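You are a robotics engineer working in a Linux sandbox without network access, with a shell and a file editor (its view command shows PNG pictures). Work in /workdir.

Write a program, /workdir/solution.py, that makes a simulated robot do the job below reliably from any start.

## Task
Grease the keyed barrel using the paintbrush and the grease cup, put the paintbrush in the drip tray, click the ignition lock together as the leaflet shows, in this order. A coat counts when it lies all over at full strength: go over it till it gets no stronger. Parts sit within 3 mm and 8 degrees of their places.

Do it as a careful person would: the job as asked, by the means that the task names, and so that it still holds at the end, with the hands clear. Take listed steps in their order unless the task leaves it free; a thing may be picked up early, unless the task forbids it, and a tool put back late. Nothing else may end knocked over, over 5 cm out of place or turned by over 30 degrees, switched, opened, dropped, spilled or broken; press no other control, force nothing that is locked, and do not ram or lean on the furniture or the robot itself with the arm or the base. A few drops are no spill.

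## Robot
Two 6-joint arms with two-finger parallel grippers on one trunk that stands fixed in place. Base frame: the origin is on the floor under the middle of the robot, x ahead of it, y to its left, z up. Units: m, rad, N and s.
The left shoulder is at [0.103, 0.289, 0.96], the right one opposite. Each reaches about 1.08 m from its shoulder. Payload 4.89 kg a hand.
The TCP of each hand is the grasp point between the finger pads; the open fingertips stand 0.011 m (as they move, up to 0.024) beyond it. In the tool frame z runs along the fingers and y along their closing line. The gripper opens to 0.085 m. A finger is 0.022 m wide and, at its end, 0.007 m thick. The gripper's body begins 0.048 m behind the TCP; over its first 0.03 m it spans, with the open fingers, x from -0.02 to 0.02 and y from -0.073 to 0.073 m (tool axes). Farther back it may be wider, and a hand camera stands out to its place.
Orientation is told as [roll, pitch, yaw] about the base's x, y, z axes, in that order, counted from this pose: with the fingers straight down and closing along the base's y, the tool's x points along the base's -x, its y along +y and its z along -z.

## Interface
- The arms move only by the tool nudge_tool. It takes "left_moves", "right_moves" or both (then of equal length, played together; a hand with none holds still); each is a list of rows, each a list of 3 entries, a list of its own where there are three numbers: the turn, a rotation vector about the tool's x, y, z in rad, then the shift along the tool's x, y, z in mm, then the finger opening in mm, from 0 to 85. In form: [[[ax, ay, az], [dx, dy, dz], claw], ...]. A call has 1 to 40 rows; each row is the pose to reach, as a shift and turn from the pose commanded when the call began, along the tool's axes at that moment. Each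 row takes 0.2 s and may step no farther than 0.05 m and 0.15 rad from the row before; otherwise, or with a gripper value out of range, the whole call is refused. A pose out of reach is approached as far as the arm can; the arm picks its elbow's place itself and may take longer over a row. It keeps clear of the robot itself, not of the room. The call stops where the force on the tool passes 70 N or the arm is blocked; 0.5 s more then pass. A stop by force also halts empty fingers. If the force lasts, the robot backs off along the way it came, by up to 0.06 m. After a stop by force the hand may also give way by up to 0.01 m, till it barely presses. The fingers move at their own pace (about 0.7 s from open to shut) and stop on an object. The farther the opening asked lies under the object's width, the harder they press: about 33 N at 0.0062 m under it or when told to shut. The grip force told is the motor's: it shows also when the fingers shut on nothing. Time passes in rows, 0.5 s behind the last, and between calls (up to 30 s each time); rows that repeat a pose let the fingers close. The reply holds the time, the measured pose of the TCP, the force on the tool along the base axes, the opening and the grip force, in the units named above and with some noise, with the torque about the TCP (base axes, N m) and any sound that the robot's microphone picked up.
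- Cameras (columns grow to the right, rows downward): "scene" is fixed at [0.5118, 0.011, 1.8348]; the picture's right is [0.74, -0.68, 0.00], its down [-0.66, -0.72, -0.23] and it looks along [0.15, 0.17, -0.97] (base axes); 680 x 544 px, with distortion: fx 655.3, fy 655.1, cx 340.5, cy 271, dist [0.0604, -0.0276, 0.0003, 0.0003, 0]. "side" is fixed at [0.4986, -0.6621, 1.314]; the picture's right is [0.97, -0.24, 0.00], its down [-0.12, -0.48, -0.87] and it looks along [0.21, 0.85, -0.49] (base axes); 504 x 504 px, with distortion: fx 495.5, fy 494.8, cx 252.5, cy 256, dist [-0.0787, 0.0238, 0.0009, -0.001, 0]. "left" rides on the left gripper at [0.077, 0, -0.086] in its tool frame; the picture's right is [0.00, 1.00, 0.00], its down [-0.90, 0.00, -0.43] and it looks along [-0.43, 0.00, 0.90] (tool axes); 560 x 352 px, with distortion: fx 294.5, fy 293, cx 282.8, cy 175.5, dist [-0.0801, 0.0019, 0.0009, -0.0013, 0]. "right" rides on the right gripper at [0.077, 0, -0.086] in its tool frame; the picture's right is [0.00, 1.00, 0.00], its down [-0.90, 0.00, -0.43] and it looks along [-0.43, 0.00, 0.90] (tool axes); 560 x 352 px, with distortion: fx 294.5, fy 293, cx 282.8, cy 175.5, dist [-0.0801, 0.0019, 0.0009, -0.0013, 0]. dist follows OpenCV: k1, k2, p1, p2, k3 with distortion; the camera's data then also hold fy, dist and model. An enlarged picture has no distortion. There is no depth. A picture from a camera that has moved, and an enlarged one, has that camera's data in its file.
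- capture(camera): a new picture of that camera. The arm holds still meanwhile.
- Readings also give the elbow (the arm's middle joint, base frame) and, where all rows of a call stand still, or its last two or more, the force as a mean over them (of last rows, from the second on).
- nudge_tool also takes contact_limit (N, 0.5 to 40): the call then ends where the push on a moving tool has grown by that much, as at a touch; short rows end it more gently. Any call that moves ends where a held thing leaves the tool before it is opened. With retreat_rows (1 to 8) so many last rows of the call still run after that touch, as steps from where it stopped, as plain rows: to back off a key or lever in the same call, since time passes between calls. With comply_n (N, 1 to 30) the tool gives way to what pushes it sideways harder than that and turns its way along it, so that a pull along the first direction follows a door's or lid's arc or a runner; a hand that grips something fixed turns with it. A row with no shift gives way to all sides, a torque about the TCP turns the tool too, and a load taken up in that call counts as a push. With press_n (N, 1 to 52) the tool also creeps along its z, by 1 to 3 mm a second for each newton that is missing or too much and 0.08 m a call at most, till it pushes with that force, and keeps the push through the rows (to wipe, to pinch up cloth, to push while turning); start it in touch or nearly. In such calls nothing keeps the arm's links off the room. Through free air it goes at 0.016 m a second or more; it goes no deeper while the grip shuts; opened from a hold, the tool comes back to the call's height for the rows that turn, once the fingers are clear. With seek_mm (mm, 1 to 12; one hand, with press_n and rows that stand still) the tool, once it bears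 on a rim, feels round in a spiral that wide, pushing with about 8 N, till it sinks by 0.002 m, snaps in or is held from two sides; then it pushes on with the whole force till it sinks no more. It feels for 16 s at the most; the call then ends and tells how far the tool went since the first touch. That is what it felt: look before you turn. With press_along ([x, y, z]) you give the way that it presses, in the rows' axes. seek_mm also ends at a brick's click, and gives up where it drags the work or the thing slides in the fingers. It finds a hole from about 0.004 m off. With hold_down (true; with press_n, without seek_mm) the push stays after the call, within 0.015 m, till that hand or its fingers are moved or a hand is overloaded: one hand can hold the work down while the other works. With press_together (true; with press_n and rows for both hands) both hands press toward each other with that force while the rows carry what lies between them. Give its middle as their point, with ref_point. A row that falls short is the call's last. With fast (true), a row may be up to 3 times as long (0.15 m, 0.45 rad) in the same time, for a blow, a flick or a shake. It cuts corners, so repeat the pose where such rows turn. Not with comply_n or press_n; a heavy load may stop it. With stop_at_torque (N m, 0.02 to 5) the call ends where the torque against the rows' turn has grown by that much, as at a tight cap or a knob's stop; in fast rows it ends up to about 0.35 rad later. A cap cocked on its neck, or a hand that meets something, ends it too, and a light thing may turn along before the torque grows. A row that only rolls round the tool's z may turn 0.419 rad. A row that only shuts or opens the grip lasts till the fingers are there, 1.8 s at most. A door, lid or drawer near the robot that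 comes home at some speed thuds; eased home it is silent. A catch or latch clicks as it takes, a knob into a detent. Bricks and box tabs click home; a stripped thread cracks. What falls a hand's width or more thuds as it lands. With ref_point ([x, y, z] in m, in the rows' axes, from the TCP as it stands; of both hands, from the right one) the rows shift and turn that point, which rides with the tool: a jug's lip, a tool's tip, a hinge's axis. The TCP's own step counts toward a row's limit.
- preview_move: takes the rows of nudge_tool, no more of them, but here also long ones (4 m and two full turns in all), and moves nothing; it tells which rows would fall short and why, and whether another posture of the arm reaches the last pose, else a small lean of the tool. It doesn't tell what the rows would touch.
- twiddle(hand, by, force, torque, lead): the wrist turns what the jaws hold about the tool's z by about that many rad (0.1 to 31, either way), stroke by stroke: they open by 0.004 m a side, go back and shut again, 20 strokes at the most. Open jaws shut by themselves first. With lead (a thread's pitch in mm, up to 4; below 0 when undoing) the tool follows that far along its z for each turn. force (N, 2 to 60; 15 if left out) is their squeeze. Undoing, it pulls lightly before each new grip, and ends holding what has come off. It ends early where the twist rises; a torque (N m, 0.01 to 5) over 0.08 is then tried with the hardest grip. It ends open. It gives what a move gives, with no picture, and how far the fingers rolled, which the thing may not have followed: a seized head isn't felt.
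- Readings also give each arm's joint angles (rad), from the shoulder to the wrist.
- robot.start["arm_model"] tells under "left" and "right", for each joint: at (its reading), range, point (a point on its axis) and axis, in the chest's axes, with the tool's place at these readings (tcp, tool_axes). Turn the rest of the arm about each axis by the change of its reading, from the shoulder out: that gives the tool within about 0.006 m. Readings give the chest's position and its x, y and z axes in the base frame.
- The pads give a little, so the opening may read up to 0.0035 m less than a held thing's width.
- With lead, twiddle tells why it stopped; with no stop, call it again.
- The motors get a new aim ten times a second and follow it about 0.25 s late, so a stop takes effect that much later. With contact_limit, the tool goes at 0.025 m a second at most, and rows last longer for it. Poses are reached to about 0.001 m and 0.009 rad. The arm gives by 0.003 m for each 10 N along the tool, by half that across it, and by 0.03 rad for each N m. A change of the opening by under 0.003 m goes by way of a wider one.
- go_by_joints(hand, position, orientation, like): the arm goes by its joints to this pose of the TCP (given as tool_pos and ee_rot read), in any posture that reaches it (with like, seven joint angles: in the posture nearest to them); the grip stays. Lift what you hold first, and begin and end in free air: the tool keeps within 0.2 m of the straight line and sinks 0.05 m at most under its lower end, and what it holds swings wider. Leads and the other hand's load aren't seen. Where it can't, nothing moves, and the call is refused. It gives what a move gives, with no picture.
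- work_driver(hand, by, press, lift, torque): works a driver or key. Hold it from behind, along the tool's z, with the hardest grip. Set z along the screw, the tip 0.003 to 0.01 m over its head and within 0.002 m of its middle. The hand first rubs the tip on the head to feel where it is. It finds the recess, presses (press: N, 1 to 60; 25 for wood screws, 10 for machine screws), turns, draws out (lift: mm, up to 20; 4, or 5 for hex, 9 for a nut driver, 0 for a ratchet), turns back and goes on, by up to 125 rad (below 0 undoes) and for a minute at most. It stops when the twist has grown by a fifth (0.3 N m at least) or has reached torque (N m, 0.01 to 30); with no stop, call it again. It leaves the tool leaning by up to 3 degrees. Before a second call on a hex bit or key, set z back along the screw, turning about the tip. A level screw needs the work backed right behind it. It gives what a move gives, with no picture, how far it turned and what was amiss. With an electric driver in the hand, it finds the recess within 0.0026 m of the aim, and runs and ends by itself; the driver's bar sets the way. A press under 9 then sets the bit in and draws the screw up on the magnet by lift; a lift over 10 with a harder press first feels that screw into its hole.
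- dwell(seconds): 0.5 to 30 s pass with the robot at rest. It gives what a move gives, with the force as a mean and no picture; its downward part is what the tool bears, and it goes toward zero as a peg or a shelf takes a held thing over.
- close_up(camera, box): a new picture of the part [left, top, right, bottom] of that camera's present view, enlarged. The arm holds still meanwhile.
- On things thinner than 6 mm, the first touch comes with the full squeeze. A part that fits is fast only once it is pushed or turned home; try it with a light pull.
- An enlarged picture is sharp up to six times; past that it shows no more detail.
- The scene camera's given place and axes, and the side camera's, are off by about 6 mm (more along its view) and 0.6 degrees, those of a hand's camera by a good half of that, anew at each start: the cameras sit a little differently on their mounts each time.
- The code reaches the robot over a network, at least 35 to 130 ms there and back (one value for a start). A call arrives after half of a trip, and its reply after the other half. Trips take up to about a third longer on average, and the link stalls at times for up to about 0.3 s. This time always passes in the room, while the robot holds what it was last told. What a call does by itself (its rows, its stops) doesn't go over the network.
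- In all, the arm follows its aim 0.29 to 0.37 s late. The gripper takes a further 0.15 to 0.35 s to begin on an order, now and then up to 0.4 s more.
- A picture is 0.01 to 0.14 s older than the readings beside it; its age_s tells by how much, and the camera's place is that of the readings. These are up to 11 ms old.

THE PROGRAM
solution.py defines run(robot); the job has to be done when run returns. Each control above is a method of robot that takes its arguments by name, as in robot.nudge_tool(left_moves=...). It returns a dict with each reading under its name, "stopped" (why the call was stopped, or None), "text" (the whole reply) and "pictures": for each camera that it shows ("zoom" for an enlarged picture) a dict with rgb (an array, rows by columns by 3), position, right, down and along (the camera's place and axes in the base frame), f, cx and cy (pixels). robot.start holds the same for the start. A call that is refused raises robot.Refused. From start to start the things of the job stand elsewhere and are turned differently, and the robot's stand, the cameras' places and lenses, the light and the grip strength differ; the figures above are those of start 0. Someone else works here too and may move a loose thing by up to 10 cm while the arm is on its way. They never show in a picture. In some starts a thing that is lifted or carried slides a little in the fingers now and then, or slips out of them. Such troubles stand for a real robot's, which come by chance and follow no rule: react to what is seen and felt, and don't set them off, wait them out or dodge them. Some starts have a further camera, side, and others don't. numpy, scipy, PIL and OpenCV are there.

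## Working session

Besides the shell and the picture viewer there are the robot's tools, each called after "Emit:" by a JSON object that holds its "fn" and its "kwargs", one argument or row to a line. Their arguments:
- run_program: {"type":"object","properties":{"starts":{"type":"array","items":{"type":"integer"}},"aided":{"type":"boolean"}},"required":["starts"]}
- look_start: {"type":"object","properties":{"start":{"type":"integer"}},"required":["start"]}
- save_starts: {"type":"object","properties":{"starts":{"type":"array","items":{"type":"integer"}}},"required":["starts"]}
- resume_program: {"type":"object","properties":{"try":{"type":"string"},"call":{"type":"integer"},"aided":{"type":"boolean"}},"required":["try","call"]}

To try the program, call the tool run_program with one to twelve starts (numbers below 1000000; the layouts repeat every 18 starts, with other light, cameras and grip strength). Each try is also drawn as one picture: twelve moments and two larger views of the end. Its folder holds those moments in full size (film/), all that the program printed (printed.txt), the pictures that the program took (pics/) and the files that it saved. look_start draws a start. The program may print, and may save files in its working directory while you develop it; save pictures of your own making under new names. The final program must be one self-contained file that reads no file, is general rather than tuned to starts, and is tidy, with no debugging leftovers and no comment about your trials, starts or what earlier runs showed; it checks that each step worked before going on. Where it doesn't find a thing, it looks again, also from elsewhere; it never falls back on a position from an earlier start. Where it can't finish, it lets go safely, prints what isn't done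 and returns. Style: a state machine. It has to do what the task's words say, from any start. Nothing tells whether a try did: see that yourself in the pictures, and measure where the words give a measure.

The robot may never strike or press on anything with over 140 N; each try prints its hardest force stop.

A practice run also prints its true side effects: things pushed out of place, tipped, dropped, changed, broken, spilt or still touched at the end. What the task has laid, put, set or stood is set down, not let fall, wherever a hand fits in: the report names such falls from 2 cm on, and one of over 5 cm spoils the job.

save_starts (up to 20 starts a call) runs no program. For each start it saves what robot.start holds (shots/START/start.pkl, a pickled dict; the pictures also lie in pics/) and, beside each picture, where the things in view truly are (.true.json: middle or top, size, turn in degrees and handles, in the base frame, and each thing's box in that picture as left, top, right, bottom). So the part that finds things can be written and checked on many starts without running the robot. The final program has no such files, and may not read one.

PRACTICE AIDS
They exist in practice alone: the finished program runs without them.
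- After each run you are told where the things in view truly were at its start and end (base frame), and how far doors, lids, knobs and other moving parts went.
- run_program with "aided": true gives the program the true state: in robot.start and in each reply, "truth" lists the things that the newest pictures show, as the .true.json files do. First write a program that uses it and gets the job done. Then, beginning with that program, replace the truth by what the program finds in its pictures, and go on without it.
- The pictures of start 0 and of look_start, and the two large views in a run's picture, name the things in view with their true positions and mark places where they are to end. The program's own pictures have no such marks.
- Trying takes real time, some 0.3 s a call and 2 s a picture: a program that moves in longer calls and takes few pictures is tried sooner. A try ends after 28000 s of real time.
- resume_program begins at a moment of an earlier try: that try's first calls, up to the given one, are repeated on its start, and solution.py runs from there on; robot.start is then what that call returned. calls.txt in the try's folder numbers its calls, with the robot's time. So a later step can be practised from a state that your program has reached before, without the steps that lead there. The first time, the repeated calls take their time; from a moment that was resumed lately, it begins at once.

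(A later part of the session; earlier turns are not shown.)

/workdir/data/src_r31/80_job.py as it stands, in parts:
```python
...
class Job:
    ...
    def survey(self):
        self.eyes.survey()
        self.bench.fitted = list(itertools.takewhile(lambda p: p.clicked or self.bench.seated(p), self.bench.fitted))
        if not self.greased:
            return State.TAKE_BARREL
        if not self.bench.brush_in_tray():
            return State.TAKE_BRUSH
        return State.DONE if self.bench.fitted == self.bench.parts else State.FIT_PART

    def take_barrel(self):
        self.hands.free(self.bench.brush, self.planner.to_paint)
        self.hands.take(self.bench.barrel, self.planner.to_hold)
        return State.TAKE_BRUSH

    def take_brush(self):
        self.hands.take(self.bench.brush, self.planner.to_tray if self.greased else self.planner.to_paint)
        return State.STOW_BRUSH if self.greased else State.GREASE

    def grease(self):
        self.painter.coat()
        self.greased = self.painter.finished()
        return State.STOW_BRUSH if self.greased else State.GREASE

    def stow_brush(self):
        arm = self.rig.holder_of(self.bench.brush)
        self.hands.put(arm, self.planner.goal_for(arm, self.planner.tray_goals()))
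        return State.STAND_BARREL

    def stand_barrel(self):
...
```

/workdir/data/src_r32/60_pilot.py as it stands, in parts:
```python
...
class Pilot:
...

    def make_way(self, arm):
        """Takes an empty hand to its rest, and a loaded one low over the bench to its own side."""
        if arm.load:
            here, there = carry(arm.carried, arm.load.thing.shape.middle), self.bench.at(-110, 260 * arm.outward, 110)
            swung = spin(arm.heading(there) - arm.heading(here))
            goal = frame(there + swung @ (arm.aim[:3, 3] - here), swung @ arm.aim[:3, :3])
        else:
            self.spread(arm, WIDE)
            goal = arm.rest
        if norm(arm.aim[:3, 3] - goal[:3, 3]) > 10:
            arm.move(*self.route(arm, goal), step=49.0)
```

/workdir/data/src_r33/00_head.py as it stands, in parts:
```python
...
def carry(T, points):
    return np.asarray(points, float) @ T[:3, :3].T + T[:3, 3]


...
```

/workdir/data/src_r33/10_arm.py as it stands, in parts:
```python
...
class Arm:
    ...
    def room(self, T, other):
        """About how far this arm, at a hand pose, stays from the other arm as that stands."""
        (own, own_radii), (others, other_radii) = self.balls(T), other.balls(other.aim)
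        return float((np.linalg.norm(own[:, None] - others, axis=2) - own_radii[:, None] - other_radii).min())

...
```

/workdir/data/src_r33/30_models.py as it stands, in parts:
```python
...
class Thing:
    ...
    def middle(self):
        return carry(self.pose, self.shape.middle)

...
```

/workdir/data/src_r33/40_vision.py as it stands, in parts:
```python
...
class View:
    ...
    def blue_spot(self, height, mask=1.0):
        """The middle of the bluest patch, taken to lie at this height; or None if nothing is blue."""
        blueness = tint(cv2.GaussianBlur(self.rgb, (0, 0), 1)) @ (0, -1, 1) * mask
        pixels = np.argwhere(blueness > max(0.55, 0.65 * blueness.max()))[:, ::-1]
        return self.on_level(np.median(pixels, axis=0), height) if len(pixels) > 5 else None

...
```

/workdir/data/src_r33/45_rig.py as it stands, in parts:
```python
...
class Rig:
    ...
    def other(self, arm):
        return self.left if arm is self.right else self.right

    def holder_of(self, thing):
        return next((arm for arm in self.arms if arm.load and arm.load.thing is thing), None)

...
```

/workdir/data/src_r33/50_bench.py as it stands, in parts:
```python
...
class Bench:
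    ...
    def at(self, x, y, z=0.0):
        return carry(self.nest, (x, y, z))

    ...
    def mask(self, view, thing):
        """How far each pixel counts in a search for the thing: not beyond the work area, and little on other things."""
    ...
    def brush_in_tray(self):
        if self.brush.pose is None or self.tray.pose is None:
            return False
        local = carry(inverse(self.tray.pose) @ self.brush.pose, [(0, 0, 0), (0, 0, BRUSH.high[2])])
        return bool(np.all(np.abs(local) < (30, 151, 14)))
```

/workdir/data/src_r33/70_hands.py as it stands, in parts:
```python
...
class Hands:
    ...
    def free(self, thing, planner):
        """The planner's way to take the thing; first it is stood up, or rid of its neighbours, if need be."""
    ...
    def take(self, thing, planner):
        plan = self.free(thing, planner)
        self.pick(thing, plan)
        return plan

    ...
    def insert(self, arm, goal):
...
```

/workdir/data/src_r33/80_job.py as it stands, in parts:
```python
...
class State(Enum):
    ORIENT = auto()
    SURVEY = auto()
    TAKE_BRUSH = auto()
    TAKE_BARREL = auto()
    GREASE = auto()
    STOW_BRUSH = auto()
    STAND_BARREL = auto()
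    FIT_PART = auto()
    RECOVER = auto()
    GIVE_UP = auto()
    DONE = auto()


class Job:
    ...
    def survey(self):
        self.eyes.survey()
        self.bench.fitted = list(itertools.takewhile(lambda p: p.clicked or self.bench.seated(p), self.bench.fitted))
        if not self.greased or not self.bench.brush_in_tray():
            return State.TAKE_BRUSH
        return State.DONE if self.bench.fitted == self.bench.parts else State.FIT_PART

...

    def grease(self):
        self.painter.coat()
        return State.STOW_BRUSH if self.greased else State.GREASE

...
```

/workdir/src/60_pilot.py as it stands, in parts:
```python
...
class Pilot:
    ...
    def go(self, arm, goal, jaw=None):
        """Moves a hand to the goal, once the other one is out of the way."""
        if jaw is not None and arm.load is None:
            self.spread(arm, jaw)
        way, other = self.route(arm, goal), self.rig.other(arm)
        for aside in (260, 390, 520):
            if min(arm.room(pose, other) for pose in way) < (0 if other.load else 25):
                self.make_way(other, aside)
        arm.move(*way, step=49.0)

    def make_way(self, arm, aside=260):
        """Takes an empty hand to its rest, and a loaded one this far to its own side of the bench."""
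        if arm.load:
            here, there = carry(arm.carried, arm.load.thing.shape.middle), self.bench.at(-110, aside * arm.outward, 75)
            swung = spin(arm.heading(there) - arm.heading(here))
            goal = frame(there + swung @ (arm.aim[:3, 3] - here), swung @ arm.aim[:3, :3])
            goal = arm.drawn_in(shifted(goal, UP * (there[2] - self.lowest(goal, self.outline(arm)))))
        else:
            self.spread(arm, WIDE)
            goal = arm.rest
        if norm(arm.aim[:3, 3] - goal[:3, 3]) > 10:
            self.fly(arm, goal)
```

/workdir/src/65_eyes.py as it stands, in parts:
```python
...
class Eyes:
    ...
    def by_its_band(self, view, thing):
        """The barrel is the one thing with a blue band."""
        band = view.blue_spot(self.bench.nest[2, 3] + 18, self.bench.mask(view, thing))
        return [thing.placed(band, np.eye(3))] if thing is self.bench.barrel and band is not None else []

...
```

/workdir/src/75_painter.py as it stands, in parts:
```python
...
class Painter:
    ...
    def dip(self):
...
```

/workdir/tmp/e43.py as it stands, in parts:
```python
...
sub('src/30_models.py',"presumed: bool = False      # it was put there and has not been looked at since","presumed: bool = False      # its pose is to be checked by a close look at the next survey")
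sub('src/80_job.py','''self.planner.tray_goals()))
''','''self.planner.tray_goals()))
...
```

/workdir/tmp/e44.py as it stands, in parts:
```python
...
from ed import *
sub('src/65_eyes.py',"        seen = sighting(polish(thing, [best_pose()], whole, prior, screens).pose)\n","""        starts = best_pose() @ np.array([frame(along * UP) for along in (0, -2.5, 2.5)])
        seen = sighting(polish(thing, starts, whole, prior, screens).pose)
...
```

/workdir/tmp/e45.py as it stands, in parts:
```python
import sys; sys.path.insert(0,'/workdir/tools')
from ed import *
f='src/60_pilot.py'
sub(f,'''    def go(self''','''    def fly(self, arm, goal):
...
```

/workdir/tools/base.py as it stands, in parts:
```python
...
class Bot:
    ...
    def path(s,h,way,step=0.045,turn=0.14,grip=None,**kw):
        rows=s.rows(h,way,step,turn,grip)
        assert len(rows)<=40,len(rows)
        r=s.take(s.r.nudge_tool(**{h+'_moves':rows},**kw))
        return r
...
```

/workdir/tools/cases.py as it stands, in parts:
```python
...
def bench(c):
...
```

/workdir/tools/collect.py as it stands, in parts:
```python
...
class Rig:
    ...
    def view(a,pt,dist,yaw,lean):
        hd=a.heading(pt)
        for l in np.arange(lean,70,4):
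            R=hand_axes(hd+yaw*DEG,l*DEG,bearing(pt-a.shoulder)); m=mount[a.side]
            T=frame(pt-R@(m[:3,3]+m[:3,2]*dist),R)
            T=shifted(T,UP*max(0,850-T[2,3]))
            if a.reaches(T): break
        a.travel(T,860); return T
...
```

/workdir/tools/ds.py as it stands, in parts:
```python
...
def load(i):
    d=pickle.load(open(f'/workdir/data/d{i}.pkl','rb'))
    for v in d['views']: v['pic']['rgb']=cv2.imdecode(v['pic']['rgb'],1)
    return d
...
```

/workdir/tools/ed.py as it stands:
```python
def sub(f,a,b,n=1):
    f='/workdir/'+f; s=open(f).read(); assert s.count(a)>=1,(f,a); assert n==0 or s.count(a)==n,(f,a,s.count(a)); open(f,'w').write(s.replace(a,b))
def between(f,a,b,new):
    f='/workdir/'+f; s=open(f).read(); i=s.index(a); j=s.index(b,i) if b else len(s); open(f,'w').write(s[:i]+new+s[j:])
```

```bash
cd /workdir; cat tools/dev.py | head -120; for s in 90 91 92 93 96 98 99 100 104 105 106 107; do echo "== $s"; grep -h -i "makes way\|make_way\|aside\|grip keyed barrel left.*z40\|inspect keyed barrel" data/r33/log$s.txt | cut -c1-130 | head -14; done
```

```text
# ======== dev layer
import re,time as _t,traceback,pickle,builtins
np.set_printoptions(precision=1,suppress=True,linewidth=200)
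class D: truth={}; handled={}; rec=[]; job=None; n=0; t0=_t.process_time(); f=open('log.txt','w'); brief=[]
def now(): return f"{D.job.rig.readings['time']:6.1f} #{D.n:<4d}" if D.job else ''
def log(*a): builtins.print(now(),*a,file=D.f,flush=True)
def print(*a):
    log(*a); t=' '.join(map(str,a))
    if t.startswith('trouble'):
        if not isinstance(a[1],Trouble): log(traceback.format_exc()); t='EXC '+repr(a[1])
        D.brief.append(now()+t[:90])
    elif 'done' in t: D.brief.append(now()+t)
_call=Rig.call
def call(s,name,**kw):
    if s.readings['time']>globals().get('LIMIT',3200): raise KeyboardInterrupt
    r=_call(s,name,**kw); D.n+=1
    for t in r.get('truth') or []:
        o=D.truth.get(t['name']); D.truth[t['name']]=t; k=lambda t:1000*np.array(t.get('centre') or t['top'])
        if o and norm((k(o)-k(t))[:2])>3 and not any(a.load and a.load.thing.name==t['name'] for a in s.arms) and D.n-D.handled.get(t['name'],-99)>8: log('    MOVED',t['name'],k(o),k(t),o.get('yaw'),t.get('yaw'),t.get('tilt'))
    D.handled.update({a.load.thing.name:D.n for a in s.arms if a.load})
    extra=[l for l in r['text'].split('\n') if l and not re.match(r'(left_|right_|chest|time|truth|picture|left joints|right joints)',l)]
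    if name!='close_up' and (r['stopped'] or extra): log('    ~',[e[:110] for e in extra])
    return r
Rig.call=call
def rel(p): return p-D.job.bench.nest[:3,3]
def pd(T): return f"{rel(T[:3,3])} t{tilt_of(T)/DEG:.0f} y{bearing(T[:3,0])/DEG:.0f}"
def err(th,T):
    t=D.truth.get(th.name)
    if not t or 'centre' not in t: return ''
    return f"| err{carry(T,th.shape.middle)-1000*np.array(t['centre'])} Tt{t.get('tilt')} Ty{t.get('yaw')}"
def snap(tag,views,items,**more):
    D.rec.append(dict(n=D.n,tag=tag,pose=items[0][1],truth=dict(D.truth),nest=D.job.bench.nest,arms=[(a.pose,a.opening) for a in D.job.rig.arms],known={t.name:t.pose for t in D.job.bench.things},**more,
        views=[dict(jpg=cv2.imencode('.jpg',v.rgb.astype(np.uint8),[1,95])[1],pose=v.pose,f=v.f,cx=v.centre[0],cy=v.centre[1],distance=v.distance) for v in views]))
    ims=[]
    for v in views:
        im=cv2.resize(v.rgb.astype(np.uint8),None,fx=1.25,fy=1.25,interpolation=cv2.INTER_CUBIC)
        for (sh,T,sc),col in zip(items,((255,0,0),(0,255,0),(0,255,255))):
            for u in (v.project(v.edges(sh,T,sc)[0])+.5)*1.25-.5: cv2.circle(im,(int(u[0]*8),int(u[1]*8)),7,col,-1,cv2.LINE_AA,3)
        ims.append(cv2.resize(im,(700,438)))
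    cv2.imwrite(f'v{D.n:04d}_{tag}.jpg',np.hstack(ims)[...,::-1],[1,80])
def hook(cls,name,after=None,before=None):
    f=getattr(cls,name); static=isinstance(cls.__dict__[name],staticmethod)
    def g(*a,**k):
        if before: before(*a,**k)
        r=f(*a,**k)
        if after: after(r,*a,**k)
        return r
    setattr(cls,name,staticmethod(g) if static else g)
_S=Sighting.__init__
def S(s,shape,pose,views,screens,doubt=0.0): _S(s,shape,pose,views,screens,doubt); s.a=(shape,views,screens)
Sighting.__init__=S
_polish=polish
def polish(*a): D.seen=_polish(*a); D.seens=(getattr(D,'seens',[])+[D.seen])[-2:]; return D.seen
def a_inspect(r,s,th,g): log('  inspect',th.name,pd(r.pose),f's{r.score:.2f} raw{D.seen.score:.2f} guess{rel(carry(g,th.shape.middle))}',err(th,r.pose)); snap('ins_'+th.name[-4:].strip(),r.a[1],[(th.shape,r.pose,r.a[2])],guess=g)
hook(Eyes,'inspect',a_inspect)
_refine=Eyes.refine
def refine(s,th,views,*a,**k):
    p=th.pose
    try: _refine(s,th,views,*a,**k)
    finally:
        b=D.seen; d=difference(b.pose,p)
        log('  refine',th.name,pd(b.pose),f's{b.score:.2f} d{d[:3]}{d[3:]/DEG}',err(th,b.pose)); snap('ref_'+th.name[-4:].strip(),views,[(th.shape,b.pose,b.a[2])],guess=p)
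Eyes.refine=refine
_weigh=Eyes.weigh_up
def weigh(s,arm,views,*a,**k):
    p=arm.load.seat; th=arm.load.thing; g=arm.carried
    if not views: log('  weigh: no views'); return False
    try: return _weigh(s,arm,views,*a,**k)
    finally:
        b=min(D.seens,key=lambda x:np.abs(x.pose-arm.carried).sum()); d=difference(inverse(arm.pose)@b.pose,p)
        log('  weigh',th.name,pd(b.pose),f's{b.score:.2f} v{len(views)} tool d{d[:3]}{d[3:]/DEG}',err(th,b.pose)); snap('wei_'+th.name[-4:].strip(),views,[(th.shape,b.pose,b.a[2])],guess=g,side=arm.side)
Eyes.weigh_up=weigh
hook(Eyes,'calibrate',lambda r,s,arm:log('  cal',arm.side,r[:3,3],f'{bearing(r[:3,0])/DEG:.2f}',(r[:3,3]-1000*np.array(D.truth['paintbrush']['centre'])-[124.95,76.9,-25]) if 'paintbrush' in D.truth else ''))
def b_grip(s,th,p):
    h=inverse(th.pose)@p.grasp; log('  grip',th.name,p.arm.side,f'c{p.cost:.1f} w{p.grip.width} a{angle_between(h[:3,2],-UP)/DEG:.0f} z{carry(h,[0,0,tip_length(p.grip.width)])[2]:.0f} lean{angle_between(p.grasp[:3,2],-UP)/DEG:.0f} goal',pd(p.goal))
hook(Hands,'grip',lambda r,s,th,p:log(f'  gripped w={p.arm.opening:.1f} f={float(p.arm.reading("gripper_force")):.0f}'),b_grip)
def foot(arm): return f"{pd(arm.carried) if arm.load else rel(arm.pose[:3,3])} F{arm.reading('ft_force')}"
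hook(Arm,'feel',lambda r,arm,goal,*a,**k:log('   feel',arm.side,'touched' if r else 'free',foot(arm),'left',goal[:3,3]-arm.pose[:3,3]) if r or arm.load else None)
hook(Arm,'press',lambda r,arm,way,f,*a,**k:log('   press',f,k,foot(arm)))
hook(Hands,'line_up',lambda r,s,arm,goal,lift:log('   lined up',pd(arm.carried),'goal',pd(goal)))
_search=View.search
def search(s,shape,pose,radius,*a,**k):
    r=_search(s,shape,pose,radius,*a,**k)
    if radius==3 and 'likeness' in k: D.scores.append(round(r[1],2))
    return r
View.search=search
D.scores=[]
def a_survey(r,s):
    if D.scores: log('  scores',D.scores)
    D.scores=[]
hook(Eyes,'survey',a_survey)
def a_over(v,s):
    cv2.imwrite(f'v{D.n:04d}_over.jpg',v.rgb.astype(np.uint8)[...,::-1],[1,92]); D.rec.append(dict(n=D.n,tag='over',truth=dict(D.truth),nest=s.bench.nest,known={t.name:t.pose for t in s.bench.things},views=[dict(jpg=cv2.imencode('.jpg',v.rgb.astype(np.uint8),[1,95])[1],pose=v.pose,f=v.f,cx=v.centre[0],cy=v.centre[1],distance=v.distance)]))
hook(Eyes,'overview',a_over)
_look=Camera.look
def look(s,*a): D.view=_look(s,*a); return D.view
Camera.look=look
def a_strength(r,s,side): log('  strength',side,np.round(100*r).astype(int).T.tolist()); snap(f'coat{side}',[D.view],[(Shape([Block((6.6,6.7),(-2.8,2.8),(7.6,26.2),0.01,axis=0)]),s.holder.carried@frame(R=spin(side*np.pi/2+WAFERS)),())],barrel=s.holder.carried)
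hook(Painter,'strength',a_strength)
hook(Arm,'ease',lambda r,arm:log('   eased',foot(arm)))
hook(Hands,'withdraw',None,lambda s,arm,w:log('   let go',arm.side,f'w={arm.opening:.1f}'))
hook(Painter,'choose_spot',lambda r,s:log('  spot',rel(s.spot)))
hook(Pilot,'make_way',None,lambda s,arm,*a:log('   make way',arm.side,a) if arm.load else None)
def run(robot):
    D.truth={t['name']:t for t in robot.start.get('truth') or []}
    job=D.job=Job(robot); job.MOST_TROUBLES=globals().get('TROUBLES',20)
    try:
        if 'setup' in globals(): setup(job)
        job.run()
    except KeyboardInterrupt: D.brief.append('TIME LIMIT')
    except Exception: log(traceback.format_exc()); D.brief.append('CRASH')
    pickle.dump(D.rec,open('rec.pkl','wb'))
    builtins.print('\n'.join(D.brief),f'cpu {_t.process_time()-D.t0:.0f}s calls {D.n}')
== 90
 174.4 #79     inspect keyed barrel [173.3 326.4  12.7] t74 y-75 s0.00 raw0.45 guess[217.2 323.1  18. ] 
 195.1 #83     inspect keyed barrel [226.4 289.4   0.6] t70 y164 s0.00 raw0.49 guess[217.2 323.1  18. ] 
 225.5 #87     inspect keyed barrel [ 52.8 206.5   8.2] t0 y-135 s0.67 raw0.67 guess[ 51.1 204.3  37.4] 
 258.2 #102    grip keyed barrel left c0.1 w6.4 a0 z40 lean0 goal [-125.1  114.9   -0. ] t0 y-180
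 513.2 #221    inspect keyed barrel [-124.2  114.6   -0. ] t1 y-136 s0.61 raw0.61 guess[-124.5  115.5   30.5] 
== 91
 158.7 #62     inspect keyed barrel [225.9 349.3  14.4] t85 y-0 s0.00 raw0.37 guess[217.  321.7  18. ] 
 182.3 #66     inspect keyed barrel [222.6 283.5  15. ] t93 y-4 s0.00 raw0.39 guess[217.  321.7  18. ] 
 211.0 #70     inspect keyed barrel [-144.5   84.9    0.9] t0 y26 s0.65 raw0.65 guess[-144.    84.5   29.4] 
 248.6 #85     grip keyed barrel left c0.1 w6.4 a0 z40 lean0 goal [-124.7  115.3   -0. ] t0 y0
 348.6 #130    inspect keyed barrel [-96.4 102.4   9.5] t93 y-163 s0.55 raw0.55 guess[-107.5  129.1   18. ] 
 404.9 #154    inspect keyed barrel [-103.1   81.8   19.3] t94 y116 s0.61 raw0.61 guess[-73.6  94.3  18. ] 
 460.5 #178    inspect keyed barrel [-123.9  130.3    0.8] t0 y117 s0.65 raw0.65 guess[-124.9  129.3   30.6] 
 479.1 #186    grip keyed barrel left c0.1 w6.4 a0 z40 lean0 goal [-124.7  130.3   -0. ] t0 y-180
 766.3 #313    inspect keyed barrel [-124.6  114.9    0.6] t1 y44 s0.61 raw0.61 guess[-124.5  115.2   30.7] 
== 92
 158.4 #67     inspect keyed barrel [219.8 284.1  16. ] t93 y-7 s0.00 raw0.42 guess[218.9 318.5  18. ] 
 181.4 #71     inspect keyed barrel [228.9 288.3   4.5] t81 y-176 s0.00 raw0.46 guess[218.9 318.5  18. ] 
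 210.1 #75     inspect keyed barrel [-169.1  142.     0.5] t0 y-52 s0.65 raw0.65 guess[-167.4  140.5   29.3] 
 247.9 #91     grip keyed barrel left c0.1 w6.4 a0 z40 lean0 goal [-124.5  115.5   -0.1] t0 y0
 511.6 #204    inspect keyed barrel [-124.2  114.6    0.7] t0 y0 s0.64 raw0.64 guess[-124.5  115.3   30.2] 
== 93
 195.7 #91     inspect keyed barrel [229.9 289.3   0.6] t71 y-172 s0.00 raw0.47 guess[216.4 320.9  18. ] 
 311.8 #133    inspect keyed barrel [230.4 287.5  -0.7] t74 y-0 s0.00 raw0.46 guess[216.4 320.9  18. ] 
 340.3 #137    inspect keyed barrel [117.3 165.9   0.2] t0 y-25 s0.64 raw0.64 guess[115.9 164.4  29.2] 
 371.6 #151    grip keyed barrel left c0.0 w6.4 a0 z40 lean0 goal [-34.8 130.1   7.9] t0 y0
 639.9 #270    inspect keyed barrel [-35.1 129.1   8.4] t0 y-179 s0.66 raw0.66 guess[-35.  129.   38.3] 
== 96
 171.0 #63     inspect keyed barrel [228.  349.3  13.2] t84 y86 s0.00 raw0.38 guess[218.8 322.3  18. ] 
 192.6 #67     inspect keyed barrel [221.7 283.8  13.7] t90 y-4 s0.00 raw0.40 guess[218.8 322.3  18. ] 
 225.2 #71     inspect keyed barrel [-195.3  -56.6    0.1] t0 y132 s0.64 raw0.64 guess[-194.9  -57.    29.3] 
 257.8 #85     grip keyed barrel left c0.0 w6.4 a0 z40 lean0 goal [-124.2  250.4   -0.1] t0 y-180
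 531.7 #196    inspect keyed barrel [-123.8  250.2    0.3] t0 y45 s0.62 raw0.62 guess[-123.5  250.4   30.1] 
== 98
 155.5 #61     inspect keyed barrel [226.7 351.2  14.2] t90 y-1 s0.00 raw0.45 guess[217.9 323.5  18. ] 
 176.1 #65     inspect keyed barrel [226.6 351.3  14.5] t89 y-1 s0.00 raw0.44 guess[217.9 323.5  18. ] 
 206.9 #69     inspect keyed barrel [106.5 145.    0.4] t0 y53 s0.63 raw0.63 guess[105.2 143.4  29.4] 
 239.2 #82     grip keyed barrel left c0.1 w6.4 a0 z40 lean0 goal [-20.3 160.    8. ] t0 y0
 494.3 #189    inspect keyed barrel [-20.1 159.1   8.5] t0 y0 s0.68 raw0.68 guess[-20.4 158.9  38.7] 
== 99
 170.4 #68     inspect keyed barrel [ 66.9 189.9   9. ] t0 y14 s0.64 raw0.64 guess[ 66.6 189.3  37.4] 
 203.2 #83     grip keyed barrel left c0.0 w6.4 a0 z40 lean0 goal [-35.3 114.9   8. ] t0 y0
 562.2 #232    inspect keyed barrel [-35.3 114.8   8.9] t0 y1 s0.67 raw0.67 guess[-35.6 115.2  38. ] 
== 100
 175.1 #64     inspect keyed barrel [-113.6   81.7    1.4] t0 y-88 s0.64 raw0.64 guess[-112.7   80.8   29.3] 
 211.7 #78     grip keyed barrel left c0.1 w6.4 a0 z40 lean0 goal [-34.5 145.1   7.9] t0 y0
 485.2 #190    inspect keyed barrel [-33.8 144.6   8.7] t0 y-180 s0.67 raw0.67 guess[-34.1 144.9  38. ] 
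== 104
 157.7 #61     inspect keyed barrel [220.7 283.5  14.2] t89 y-5 s0.00 raw0.39 guess[217.5 322.2  18. ] 
 178.2 #65     inspect keyed barrel [230.2 288.8   5.2] t81 y-173 s0.00 raw0.44 guess[217.5 322.2  18. ] 
 209.0 #69     inspect keyed barrel [-186.5  151.3    0.5] t0 y-67 s0.64 raw0.63 guess[-186.6  149.5   29.4] 
 241.2 #82     grip keyed barrel left c0.1 w6.4 a0 z40 lean0 goal [-35.2 295.    0. ] t0 y0
 506.5 #189    inspect keyed barrel [-35.6 295.3   0.8] t0 y-180 s0.62 raw0.62 guess[-34.6 294.8  29.2] 
== 105
 170.6 #76     inspect keyed barrel [226.  289.6   0.3] t70 y-175 s0.00 raw0.48 guess[214.3 321.5  18. ] 
 191.3 #80     inspect keyed barrel [225.8 289.5   0.1] t70 y168 s0.00 raw0.49 guess[214.3 321.5  18. ] 
 223.2 #84     inspect keyed barrel [-41.9  43.2   8.8] t0 y121 s0.60 raw0.62 guess[-42.3  41.2  39.1] 
 262.7 #102    grip keyed barrel left c0.1 w6.4 a0 z40 lean0 goal [-155.1   54.8   -0. ] t0 y-180
 469.1 #203    inspect keyed barrel [-125.2  248.7   -0.6] t0 y44 s0.63 raw0.63 guess[-125.2  249.8   30.9] 
 515.3 #226    grip keyed barrel left c0.1 w6.4 a0 z40 lean0 goal [-125.3  249.8    0. ] t0 y0
 690.4 #314    inspect keyed barrel [-153.5   55.2   -0.8] t0 y0 s0.64 raw0.64 guess[-155.2   55.2   30.8] 
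== 106
 156.1 #62     inspect keyed barrel [226.7 350.8  12.7] t87 y-2 s0.00 raw0.43 guess[218.  325.2  18. ] 
 177.7 #66     inspect keyed barrel [218.  284.8  16.8] t93 y-7 s0.00 raw0.41 guess[218.  325.2  18. ] 
 206.7 #70     inspect keyed barrel [-179.8 -173.8    0.3] t0 y53 s0.60 raw0.60 guess[-179.1 -175.4   29.4] 
 239.8 #84     grip keyed barrel left c0.1 w6.4 a0 z40 lean0 goal [-34.9 160.    8. ] t0 y-180
 312.4 #118    grip keyed barrel left c0.1 w6.4 a0 z40 lean0 goal [-34.9 160.    8. ] t0 y-180
 413.0 #165    inspect keyed barrel [-114.9  148.3    8.4] t93 y178 s0.54 raw0.54 guess[-117.7  179.1   18. ] 
 455.6 #181    inspect keyed barrel [-160.7  220.8    7.6] t92 y166 s0.52 raw0.52 guess[-157.4  251.2   18. ] 
 520.8 #206    inspect keyed barrel [-36.  159.3   8.2] t0 y145 s0.67 raw0.67 guess[-35.2 160.1  37.7] 
 538.5 #213    grip keyed barrel left c0.0 w6.4 a0 z40 lean0 goal [-34.9 160.    8. ] t0 y-180
 658.6 #270    inspect keyed barrel [-31.9 138.9  14.7] t82 y-74 s0.61 raw0.61 guess[-41.6 165.8  18. ] 
 718.8 #296    inspect keyed barrel [-36.2 158.4   8.6] t0 y-136 s0.68 raw0.68 guess[-35.6 160.   37.3] 
 750.5 #310    grip keyed barrel left c0.1 w6.4 a0 z40 lean0 goal [-34.9 160.    8. ] t0 y-180
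 876.8 #368    inspect keyed barrel [-60.8 154.4  22.5] t107 y-99 s0.57 raw0.57 guess[-91.2 160.5  18. ] 
 935.7 #392    inspect keyed barrel [-35.1 157.8   7.9] t0 y133 s0.65 raw0.65 guess[-34.9 159.1  37.8] 
== 107
 167.9 #72     inspect keyed barrel [229.2 289.    1. ] t73 y-10 s0.00 raw0.48 guess[218.5 321.8  18. ] 
 188.8 #76     inspect keyed barrel [228.7 289.2   1.8] t73 y-10 s0.00 raw0.48 guess[218.5 321.8  18. ] 
 221.8 #80     inspect keyed barrel [-58.8 -57.   -0.4] t0 y136 s0.59 raw0.59 guess[-58.7 -57.2  29.4] 
 261.1 #98     grip keyed barrel left c0.0 w6.4 a0 z40 lean0 goal [-34.5 115.2   8. ] t0 y-180
 533.6 #220    inspect keyed barrel [-33.3 114.9   7.6] t0 y-136 s0.65 raw0.65 guess[-32.8 115.5  38.3] 
```

```bash
cd /workdir; cat src/30_models.py; grep -n "def blue_spot" -A22 src/40_vision.py; ls runs/033_start90 | head -20
```

```text
# ---------------------------------------------------------------- the things of the job

def screws(x, y, z, middle=(0, 0)):
    return [Round(3.6, z, z, at=(middle[0] + a * x, middle[1] + b * y)) for a in (1, -1) for b in (1, -1)]


BENCH_HEIGHT = 740.0

# The fixtures, in the frame of the nest: its origin lies on the bench under the pocket.
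SOCKET_AT = (-20.0, -88.7)
NEST = Shape([Block((-46.4, 46.5), (-52.5, 52.5), (0.6, 9.7), 2), Block((-27.2, 25.5), (-25.4, 25.4), (9.7, 18), 5)],
             [Round(16.9, 9.7, 18), Block((-27.2, 0), (-8, 8), (9.7, 18))],
             [Block((31, 40.3), (-31.5, 31.5), (10.3, 10.3))] + screws(39.5, 46, 10.4), pitch=2.0)
SOCKET = Shape([Block((-48, 8), (-116.2, -61.0), (0, 8), 2), Round(10.6, 8, 21, at=SOCKET_AT)],
               [Round(6.9, 8, 21, at=SOCKET_AT)], screws(21.5, 21.5, 8.3, SOCKET_AT))
BOARDS = Shape([Block((-80, 68), (70, 237), (0, 8), 2), Block((50, 300), (268, 430), (0, 8), 2),
                Block((-144.5, -105), (-150, 18), (0, 8), 2),
                Block((-137, -113), (-8.5, 0.5), (8, 28), 2), Block((-137, -113), (-134, -125), (8, 28), 2)],
               [Block((-132.5, -117.5), (-150, 15), (20.7, 50))],
               screws(67.5, 77, 8.3, (-6, 154)) + screws(13.5, 77.5, 8.3, (-125, -66)), pitch=2.5)
FIXTURES = (NEST, SOCKET, BOARDS)
STATION = Shape(*([piece for shape in FIXTURES for piece in getattr(shape, kind)]
                  for kind in ("solids", "hollows", "marks")), pitch=3.0)

BRUSH_ON_REST = frame((-125, 42, 25), turn([90 * DEG, 0, 0]))

# What the hands keep clear of besides: the bench, the leaflet behind the work and the next station's kit.
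TABLE = Shape([Block((-215, 400), (-900, 900), (-30, 0))], pitch=100)
LEAFLET = Shape([Block((0, 600), (-260, 250), (-100, 0))], pitch=100)
LEAFLET_SLOPE = frame((-4, 0, 0), turn([0, -58 * DEG, 0]))
NEXT_STATION = Shape([Block((75, 300), (295, 600), (0, 24)), Block((225, 400), (270, 600), (0, 85))], pitch=100)

# The loose things, each standing on the origin, turned as it is to end.
BASE = Shape([Round(16.2, 0.5, 24), Block((-27.3, -14), (-6.8, 6.8), (1.5, 11.6)),
              Block((-31, -27), (-4, 4), (4.5, 8.5))],
             [Round(11.5, 14, 23), Round(11.5, 23, 24, top=12.5)])
ROTOR = Shape([Round(9.8, 0, 1.9, top=11), Round(11, 1.9, 18)], [Round(6.5, 14, 17), Round(6.5, 17, 18, top=7.5)],
              [Round(11, 5, 5)])
RING = Shape([Round(14, 0, 8)], [Round(11.5, 0, 7.2), Round(11.5, 7.2, 8, top=12.3)])
HOUSING = Shape([Round(19.6, 0, 16.8), Round(12.2, 16.8, 41.6), Block((-7, 7), (-32.4, 32.4), (7.8, 12.8), 3.8)],
                [Round(16.8, 0, 13), Round(7.1, 13, 40), Round(7.1, 40, 41.6, top=8.2),
                 Round(3.2, 7.8, 12.8, at=(0, 26)), Round(3.2, 7.8, 12.8, at=(0, -26))])
CAP = Shape([Round(15.1, 0, 11)], [Round(12.6, 0, 8), Round(8.1, 8, 9.8), Round(8.1, 9.8, 11, top=9.3)])
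BARREL = Shape([Block((-1.6, 1.6), (-3.5, 3.5), (0, 2.5)), Round(5.6, 2.5, 3.8), Round(4.7, 3.8, 5), Round(6.5, 5, 29.6),
                Round(7.4, 29.6, 32.3), Round(7.1, 32.3, 33.7), Block((-4.5, 4.5), (-1, 1), (33.7, 37)),
                Block((-11.1, 11.1), (-2.9, 2.9), (37, 58.8), 5.5, axis=1)])
CUP = Shape([Round(42, 0, 52, top=44.3)], [Round(42, 38, 80, top=45.9)], [Round(43.3, 52, 52)], pitch=2.5)
TRAY = Shape([Block((-29, 29), (-149, 149), (2, 14), 10)], [Block((-26, 26), (-146, 146), (4, 40), 8)],
             [Block((-26, 26), (-146, 146), (14, 14), 8)], pitch=3.0)
BRUSH = Shape([Round(2.6, 0, 18, top=4.6), Round(3.9, 18, 48), Round(4.4, 48, 261, top=2.4)], pitch=2.0)


@lru_cache(maxsize=None)
def hand_shape(opening):
    """The gripper with its camera, in the tool's frame."""
    tip, solids = tip_length(opening), []
    for side, (width, inner, outer, back, front) in itertools.product((1, -1), (
            (11, 0, 7, 37, 0), (7.5, 7, 14, 40, 6.5), (14, 1, 32, 56, 39), (14, 1, 42, 72, 56))):
        across = sorted(side * (opening / 2 + np.array([inner, outer])))
        solids.append(Block((-width, width), across, (tip - back, tip - front), 2, axis=1))
    solids += [Block((-20, 20), (-70, 70), (-95, -52), 12, axis=0), Round(38, -200, -100),
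               Block((-55, -31), (-18, 18), (-122, -82)), Block((62, 98), (-16, 16), (-126, -82), 12, axis=1)]
    return Shape(solids, pitch=3.5)


UPRIGHT, LYING, INVERTED = 0.0, 90 * DEG, 180 * DEG
ASLANT = DEG * np.array([55, 120, 152])


@dataclass(eq=False)
class Grip:
    """A way to hold a thing: across a width, between two heights, at one of some yaws unless it is round there."""
    width: float
    low: float
    high: float
    yaws: np.ndarray = None
    cost: float = 0.0
    roll: float = 0.08          # how far the thing may be turned about the line of the fingers
    play: float = 8.0           # how much wider than the width the fingers come and go

    @property
    def span(self):
        return self.width + self.play

    def yaws_on(self, pose):
        """The yaws to try on a thing at this pose; if any will do, among them those that have the fingers level."""
        return ANY_YAW + bearing(pose[2, :3]) if self.yaws is None else self.yaws


@dataclass(eq=False)
class Thing:
    """A loose thing: how it looks and is held, and where it is believed to be."""
    name: str
    shape: Shape
    colour: tuple               # its tint against that of the bench
    spread: tuple
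    period: float = 0.0         # the yaw after which it looks the same; 0 if it is round
    step: float = 20 * DEG      # how far apart the yaws are that a search tries
    usual: tuple = (UPRIGHT,)   # the tilts at which it mostly rests
    rare: tuple = ()
    sure: float = 0.55          # a close look that scores more than this leaves no doubt
    faintest: float = 0.1       # the least score that it has in the overview where it is
    warm_at: float = None       # a height at which it is redder than as far from its other end
    grips: tuple = ()
    seat: float = None          # the height of its foot in the finished lock
    mate: int = None            # which of the parts guides it there, if not the nest
    thumbs: float = None        # if it clicks home: the opening at which the fingertips can press on its top
    wobble: float = 0.25        # how far it may be tilted against a guess
    clicked: bool = False
    pose: np.ndarray = None
    score: float = 0.0          # that of the sighting which gave the pose
    presumed: bool = False      # its pose is to be checked by a close look at the next survey
    last_seen: np.ndarray = None    # its pose before it was lost
    letdowns: tuple = ()        # the places at which a hand has gone for it and not got it

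    @property
    def middle(self):
        return carry(self.pose, self.shape.middle)

    @property
    def points(self):
        return self.shape.skin

    @property
    def snaps(self):
        return self.thumbs is not None

    def lose(self):
        self.last_seen, self.pose = self.pose, None

    def trust(self, seen):
        """A sighting's score, less something for each letdown at that place."""
        return seen.score - 0.1 * sum(norm(carry(seen.pose, self.shape.middle) - place) < 12 for place in self.letdowns)

    def attitudes(self, tilts, roll, slack):
        """The turns that it may have at these tilts: a roll apart about its axis, and with its ends a slack apart."""
        for tilt in tilts:
            count = max(1, round(2 * np.pi * self.shape.radius * math.sin(tilt) / slack))
            yaws = np.arange(0, max(self.period - DEG, DEG), self.step if count == 1 else roll)
            for heading, yaw in itertools.product(np.arange(count) * 2 * np.pi / count, yaws):
                yield turn(level(heading) * tilt) @ spin(heading + yaw)

    def variants(self, pose):
        """The turns that are near that of a pose, with either end first."""
        step, across = 6 / self.shape.radius, unit(cross(pose[:3, 2], UP))
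        pitches = step * np.arange(-int(0.45 / step), int(0.45 / step) + 1)
        yaws = np.arange(0, max(self.period - DEG, DEG), 30 * DEG)
        for pitch, slew, end, yaw in itertools.product(pitches, (-step, 0, step), (0, np.pi), yaws):
            yield turn(pitch * across + slew * UP) @ pose[:3, :3] @ turn([end, 0, 0]) @ spin(yaw)

    def placed(self, middle, attitude):
        return frame(middle - attitude @ self.shape.middle, attitude)

    def right_way_round(self, pose, views):
        """The pose, turned end for end if the thing's colours say so."""
        def warmth(height):
            found = []
            for view in views:
                facing = bearing(carry(inverse(pose), view.eye)) + np.linspace(-1, 1, 9)
                points = [self.shape.high[0] * level(angle) + (height + rise) * UP
                          for angle in facing for rise in (-1, 0, 1)]
                found.append(tint(view.colours(carry(pose, points))) @ (0, 1, -1))
            return np.mean(found)

        length = self.shape.high[2]
        if self.warm_at is not None and warmth(length - self.warm_at) > warmth(self.warm_at) + 0.03:
            return pose @ frame(length * UP, turn([np.pi, 0, 0]))
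        return pose


ANY_YAW = np.arange(0, 360, 15) * DEG
FACETS = np.arange(11.25, 360, 22.5) * DEG
KEY_FLATS = Grip(6.4, 38, 58, np.array([0, 180]) * DEG, roll=0.008)
KEY_EDGES = Grip(22.6, 42, 53, np.array([90, 270]) * DEG, cost=1.0)
BARREL_SIDES = Grip(13.6, 10, 28, cost=1.0, play=17.0)
HANDLE = Grip(8.0, 83, 110, roll=0.008)
HANDLE_MIDDLE = Grip(7.6, 110, 160, roll=0.008)


def lock_parts():
    """The parts in the order of the leaflet."""
    return [
        Thing("switch base", BASE, (-1.15, 0.1, 0.13), (0.5, 0.09, 0.12), 360 * DEG,
              rare=(LYING, INVERTED), grips=(Grip(32.4, 1, 24, FACETS),), seat=10),
        Thing("contact rotor", ROTOR, (0.2, 0.13, 0.06), (0.4, 0.06, 0.06), usual=(UPRIGHT, LYING),
              rare=(INVERTED,), sure=0.6, warm_at=3.5, grips=(Grip(22, 2, 18),), seat=24, mate=0),
        Thing("detent ring", RING, (-0.3, 0.3, -0.65), (0.5, 0.17, 0.45),
              rare=(LYING, INVERTED), sure=0.66, grips=(Grip(28, 0, 8),), seat=34, mate=1),
        Thing("ignition housing", HOUSING, (-0.3, 0.06, 0.12), (0.9, 0.05, 0.06), 180 * DEG, sure=0.48,
              rare=(LYING, INVERTED), grips=(Grip(24.4, 17, 41.5, FACETS), Grip(39.2, 0, 16.5, FACETS, cost=1.5)),
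              seat=29, mate=0, thumbs=14),
        Thing("face cap", CAP, (-0.1, 0.12, 0.06), (0.8, 0.06, 0.06),
              rare=(LYING, INVERTED), sure=0.62, grips=(Grip(30.2, 0, 11),), seat=63, mate=3, thumbs=18),
        Thing("keyed barrel", BARREL, (-0.85, 0.07, 0.1), (0.5, 0.08, 0.1), 180 * DEG,
              usual=(UPRIGHT, LYING), sure=0.45, grips=(KEY_FLATS, KEY_EDGES, BARREL_SIDES), seat=39, mate=3, thumbs=0)]


def grease_kit():
    """The cup, the tray and the brush."""
    return [
        Thing("grease cup", CUP, (-0.75, 0.22, -0.65), (0.6, 0.25, 0.5), faintest=0.4, wobble=0.002),
        Thing("drip tray", TRAY, (-0.05, 0.09, 0.1), (0.6, 0.06, 0.07), 180 * DEG, 3 * DEG, faintest=0.4, wobble=0.002),
        Thing("paintbrush", BRUSH, (-0.1, 0.33, -1.1), (0.5, 0.2, 0.7), usual=(LYING,), sure=0.6,
              faintest=0.25, warm_at=226, grips=(HANDLE,), wobble=0.015)]

106:    def blue_spot(self, height, mask=1.0):
107-        """The middle of the bluest patch, taken to lie at this height; or None if nothing is blue."""
108-        blueness = tint(cv2.GaussianBlur(self.rgb, (0, 0), 1)) @ (0, -1, 1) * mask
109-        pixels = np.argwhere(blueness > max(0.55, 0.65 * blueness.max()))[:, ::-1]
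110-        return self.on_level(np.median(pixels, axis=0), height) if len(pixels) > 5 else None
111-
112-    def edges(self, shape, pose, screens=()):
113-        """The shape's edge points in this picture, and the ways across the edges."""
114-        points, tangents = shape.outline(carry(inverse(pose), self.eye))
115-        points, tangents = carry(pose, points), tangents @ pose[:3, :3].T
116-        seen = self.sees(points, screens)
117-        return points[seen], unit(np.cross(tangents, points - self.eye))[seen]
118-
119-    def strokes(self, shape, pose, screens=()):
120-        """The pixels of the shape's edges and the grain that is expected at them."""
121-        points, across = self.edges(shape, pose, screens)
122-        pixels = self.project(points)
123-        normal = unit(self.project(points + 0.1 * across) - pixels)
124-        return pixels, np.c_[2 * normal[:, 0] ** 2 - 1, 2 * normal.prod(axis=1)]
125-
126-    def shrink_for(self, shape, coarse=1.0):
127-        return min(1.0, 2 * self.distance / self.f / shape.pitch / coarse)
128-
calls.txt
film
film.png
log.txt
pics
printed.txt
rec.pkl
solution.py
v0033_over.jpg
v0039_ins_cup.jpg
v0043_ins_tray.jpg
v0050_ins_rush.jpg
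v0057_ins_base.jpg
v0063_ins_otor.jpg
v0067_ins_ring.jpg
v0071_ins_sing.jpg
v0075_ins_cap.jpg
v0079_ins_rrel.jpg
v0083_ins_rrel.jpg
v0087_ins_rrel.jpg
```

View /workdir/runs/033_start90/v0033_over.jpg

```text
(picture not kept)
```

```bash
cd /workdir; grep -B2 -A2 "make way" data/r33/log*.txt | cut -c1-170 | head -90
```

```text
data/r33/log105.txt- 379.3 #156    strength -1 [[64, 54, 42, 42, 46, 60], [58, 48, 38, 39, 41, 52]]
data/r33/log105.txt- 379.3 #156    379 s  GREASE
data/r33/log105.txt: 379.3 #156     make way left (260,)
data/r33/log105.txt- 388.3 #159    refine grease cup [ -11.3 -173.3   -0. ] t0 y-3 s0.47 d[-0.2  0.   0.1][-0.1  0.  -0. ] 
data/r33/log105.txt- 394.6 #163     feel right free [ -11.3 -170.8   45.2] t18 y47 F[-0.4 -0.3 -0.1] left [-0.5 -2.7  0.8]
data/r33/log105.txt- 397.1 #164      ~ ['stopped in row 10 (right hand): the force on the tool changed by as much as was asked; the commanded pose now ']
data/r33/log105.txt- 397.1 #164     feel right touched [ -12.2 -171.7   38.8] t18 y47 F[-0.8 -0.3  1.2] left [  0.5  -1.7 -22.8]
data/r33/log105.txt: 401.6 #166     make way left (260,)
data/r33/log105.txt- 413.0 #172    weigh keyed barrel [-111.   262.5   75.2] t0 y-54 s0.00 v1 tool d[ 0. -0.  0.][-0.  0.  0.] 
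data/r33/log105.txt- 413.0 #172  trouble: the keyed barrel is not seen in the left hand
--
data/r33/log106.txt- 239.8 #84     240 s  TAKE_BARREL
data/r33/log106.txt- 239.8 #84     grip keyed barrel left c0.1 w6.4 a0 z40 lean0 goal [-34.9 160.    8. ] t0 y-180
data/r33/log106.txt: 239.8 #84      make way right (260,)
data/r33/log106.txt: 242.4 #85      make way right (400,)
data/r33/log106.txt- 250.2 #87       ~ ['left hand out of reach, approached as far as the arm can: row 18 (row 18: the arm would meet the other arm; sh']
data/r33/log106.txt- 251.9 #89       ~ ['left hand out of reach, approached as far as the arm can: row 1 (row 1: the arm would meet the other arm; shor']
--
data/r33/log106.txt- 312.4 #118    312 s  TAKE_BARREL
data/r33/log106.txt- 312.4 #118    grip keyed barrel left c0.1 w6.4 a0 z40 lean0 goal [-34.9 160.    8. ] t0 y-180
data/r33/log106.txt: 312.4 #118     make way right (260,)
data/r33/log106.txt: 315.0 #119     make way right (400,)
data/r33/log106.txt- 323.8 #122    refine keyed barrel [-180.3 -173.6    0.4] t0 y51 s0.71 d[-0.5  0.2  0. ][ 0.2 -0.  -1.5] 
data/r33/log106.txt- 332.1 #128    gripped w=6.4 f=25
--
data/r33/log107.txt- 261.1 #98     261 s  TAKE_BARREL
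data/r33/log107.txt- 261.1 #98     grip keyed barrel left c0.0 w6.4 a0 z40 lean0 goal [-34.5 115.2   8. ] t0 y-180
data/r33/log107.txt: 261.1 #98      make way right (260,)
data/r33/log107.txt- 271.2 #103    refine keyed barrel [-58.4 -56.7  -0.3] t0 y138 s0.63 d[0.3 0.3 0. ][ 0.1 -0.   1.8] 
data/r33/log107.txt- 279.6 #109    gripped w=6.4 f=35
--
data/r33/log92.txt- 360.9 #138    strength -1 [[64, 54, 42, 43, 49, 61], [58, 46, 38, 38, 42, 54]]
data/r33/log92.txt- 360.9 #138    361 s  GREASE
data/r33/log92.txt: 360.9 #138     make way left (260,)
data/r33/log92.txt- 369.7 #141    refine grease cup [  -7.9 -169.7   -0.3] t0 y0 s0.48 d[ 0.1 -0.2  0. ][-0.2  0.1  0. ] 
data/r33/log92.txt- 374.4 #143     feel right free [  -7.9 -170.3   45.2] t18 y34 F[0.5 0.  0.1] left [-0.1  0.8  0.5]
--
data/r33/log96.txt- 257.8 #85     258 s  TAKE_BARREL
data/r33/log96.txt- 257.8 #85     grip keyed barrel left c0.0 w6.4 a0 z40 lean0 goal [-124.2  250.4   -0.1] t0 y-180
data/r33/log96.txt: 257.8 #85      make way right (260,)
data/r33/log96.txt: 260.4 #86      make way right (400,)
data/r33/log96.txt- 268.8 #89     refine keyed barrel [-195.6  -57.     0.1] t0 y133 s0.65 d[-0.4 -0.3  0. ][0.  0.1 0.6] 
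data/r33/log96.txt- 275.5 #93     gripped w=6.4 f=39
```

```bash
cd /workdir; cat > tmp/e200.py <<'EOF'
import sys; sys.path.insert(0,'/workdir/tools')
from ed import sub, between
sub('src/60_pilot.py','''        for aside in (260, 390, 520):
            if min(arm.room(pose, other) for pose in way) < (0 if other.load else 25):
                self.make_way(other, aside)
''','''        if min(arm.room(pose, other) for pose in way) < (0 if other.load else 25):
            self.make_way(other)
''')
sub('src/60_pilot.py','''    def make_way(self, arm, aside=260):
        """Takes an empty hand to its rest, and a loaded one this far to its own side of the bench."""
        if arm.load:
            here, there = carry(arm.carried, arm.load.thing.shape.middle), self.bench.at(-110, aside * arm.outward, 75)
''','''    def make_way(self, arm):
        """Takes an empty hand to its rest, and a loaded one to its own side of the work area."""
        if arm.load:
            here = carry(arm.carried, arm.load.thing.shape.middle)
            there = self.bench.at(-110, 45 + 215 * arm.outward, 75)
''')
sub('src/65_eyes.py','''        """The barrel is the one thing with a blue band."""
        band = view.blue_spot(self.bench.nest[2, 3] + 18, self.bench.mask(view, thing))
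''','''        """The barrel is the one thing in the work area with a blue band."""
        band = view.blue_spot(self.bench.nest[2, 3] + 18, self.bench.mask(view, thing) == 1)
''')
sub('src/80_job.py','''    SURVEY = auto()
    TAKE_BRUSH''','''    SURVEY = auto()
    MAKE_READY = auto()
    TAKE_BRUSH''')
between('src/80_job.py','''        if not self.greased or not self.bench.brush_in_tray():''','''    def grease(self):''','''        if not self.greased:
            return State.MAKE_READY
        if not self.bench.brush_in_tray():
            return State.TAKE_BRUSH
        return State.DONE if self.bench.fitted == self.bench.parts else State.FIT_PART

    def make_ready(self):
        """Frees brush and barrel; a barrel towards the right is taken first, before the right hand is busy there."""
        self.hands.free(self.bench.brush, self.planner.to_paint)
        self.hands.free(self.bench.barrel, self.planner.to_hold)
        return State.TAKE_BARREL if self.bench.barrel.middle[1] < self.bench.at(0, 70)[1] else State.TAKE_BRUSH

    def take_brush(self):
        self.hands.take(self.bench.brush, self.planner.to_tray if self.greased else self.planner.to_paint)
        if self.greased:
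            return State.STOW_BRUSH
        if not self.painter.charge:
            self.painter.dip()
        return State.GREASE if self.rig.holder_of(self.bench.barrel) else State.TAKE_BARREL

    def take_barrel(self):
        self.hands.take(self.bench.barrel, self.planner.to_hold)
        return State.GREASE if self.rig.holder_of(self.bench.brush) else State.TAKE_BRUSH

''')
EOF
python3 tmp/e200.py; cat tools/ed.py; sed -n 55,105p src/80_job.py; cat tools/build.sh
```

```text
def sub(f,a,b,n=1):
    f='/workdir/'+f; s=open(f).read(); assert s.count(a)>=1,(f,a); assert n==0 or s.count(a)==n,(f,a,s.count(a)); open(f,'w').write(s.replace(a,b))
def between(f,a,b,new):
    f='/workdir/'+f; s=open(f).read(); i=s.index(a); j=s.index(b,i) if b else len(s); open(f,'w').write(s[:i]+new+s[j:])
        self.eyes.find_station()
        seen = []
        for arm in self.rig.arms:
            self.bench.nest = self.eyes.calibrate(arm)
            seen.append(self.bench.nest)
        self.bench.nest = nudged(seen[0], difference(seen[1], seen[0]) / 2)
        self.oriented = True
        return State.SURVEY

    def survey(self):
        self.eyes.survey()
        self.bench.fitted = list(itertools.takewhile(lambda p: p.clicked or self.bench.seated(p), self.bench.fitted))
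        if not self.greased:
            return State.MAKE_READY
        if not self.bench.brush_in_tray():
            return State.TAKE_BRUSH
        return State.DONE if self.bench.fitted == self.bench.parts else State.FIT_PART

    def make_ready(self):
        """Frees brush and barrel; a barrel towards the right is taken first, before the right hand is busy there."""
        self.hands.free(self.bench.brush, self.planner.to_paint)
        self.hands.free(self.bench.barrel, self.planner.to_hold)
        return State.TAKE_BARREL if self.bench.barrel.middle[1] < self.bench.at(0, 70)[1] else State.TAKE_BRUSH

    def take_brush(self):
        self.hands.take(self.bench.brush, self.planner.to_tray if self.greased else self.planner.to_paint)
        if self.greased:
            return State.STOW_BRUSH
        if not self.painter.charge:
            self.painter.dip()
        return State.GREASE if self.rig.holder_of(self.bench.barrel) else State.TAKE_BARREL

    def take_barrel(self):
        self.hands.take(self.bench.barrel, self.planner.to_hold)
        return State.GREASE if self.rig.holder_of(self.bench.brush) else State.TAKE_BRUSH

    def grease(self):
        self.painter.coat()
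        return State.STOW_BRUSH if self.greased else State.GREASE

    def stow_brush(self):
        arm = self.rig.holder_of(self.bench.brush)
        self.hands.put(arm, self.planner.goal_for(arm, self.planner.tray_goals()))
        self.bench.tray.presumed = True
        return State.STAND_BARREL

    def stand_barrel(self):
        arm = self.rig.holder_of(self.bench.barrel)
        if arm:
            self.hands.put(arm, self.planner.resting_place(arm))
        return State.SURVEY
#!/bin/bash
cd /workdir; cat src/*.py "$@" > solution.py; python3 -m pyflakes solution.py 2>/dev/null; python3 -c "compile(open('solution.py').read(),'s','exec')"
```

```bash
cd /workdir; tools/build.sh tools/dev.py; rm -rf data/src_r34; cp -r src data/src_r34
```

```text
(no output)
```

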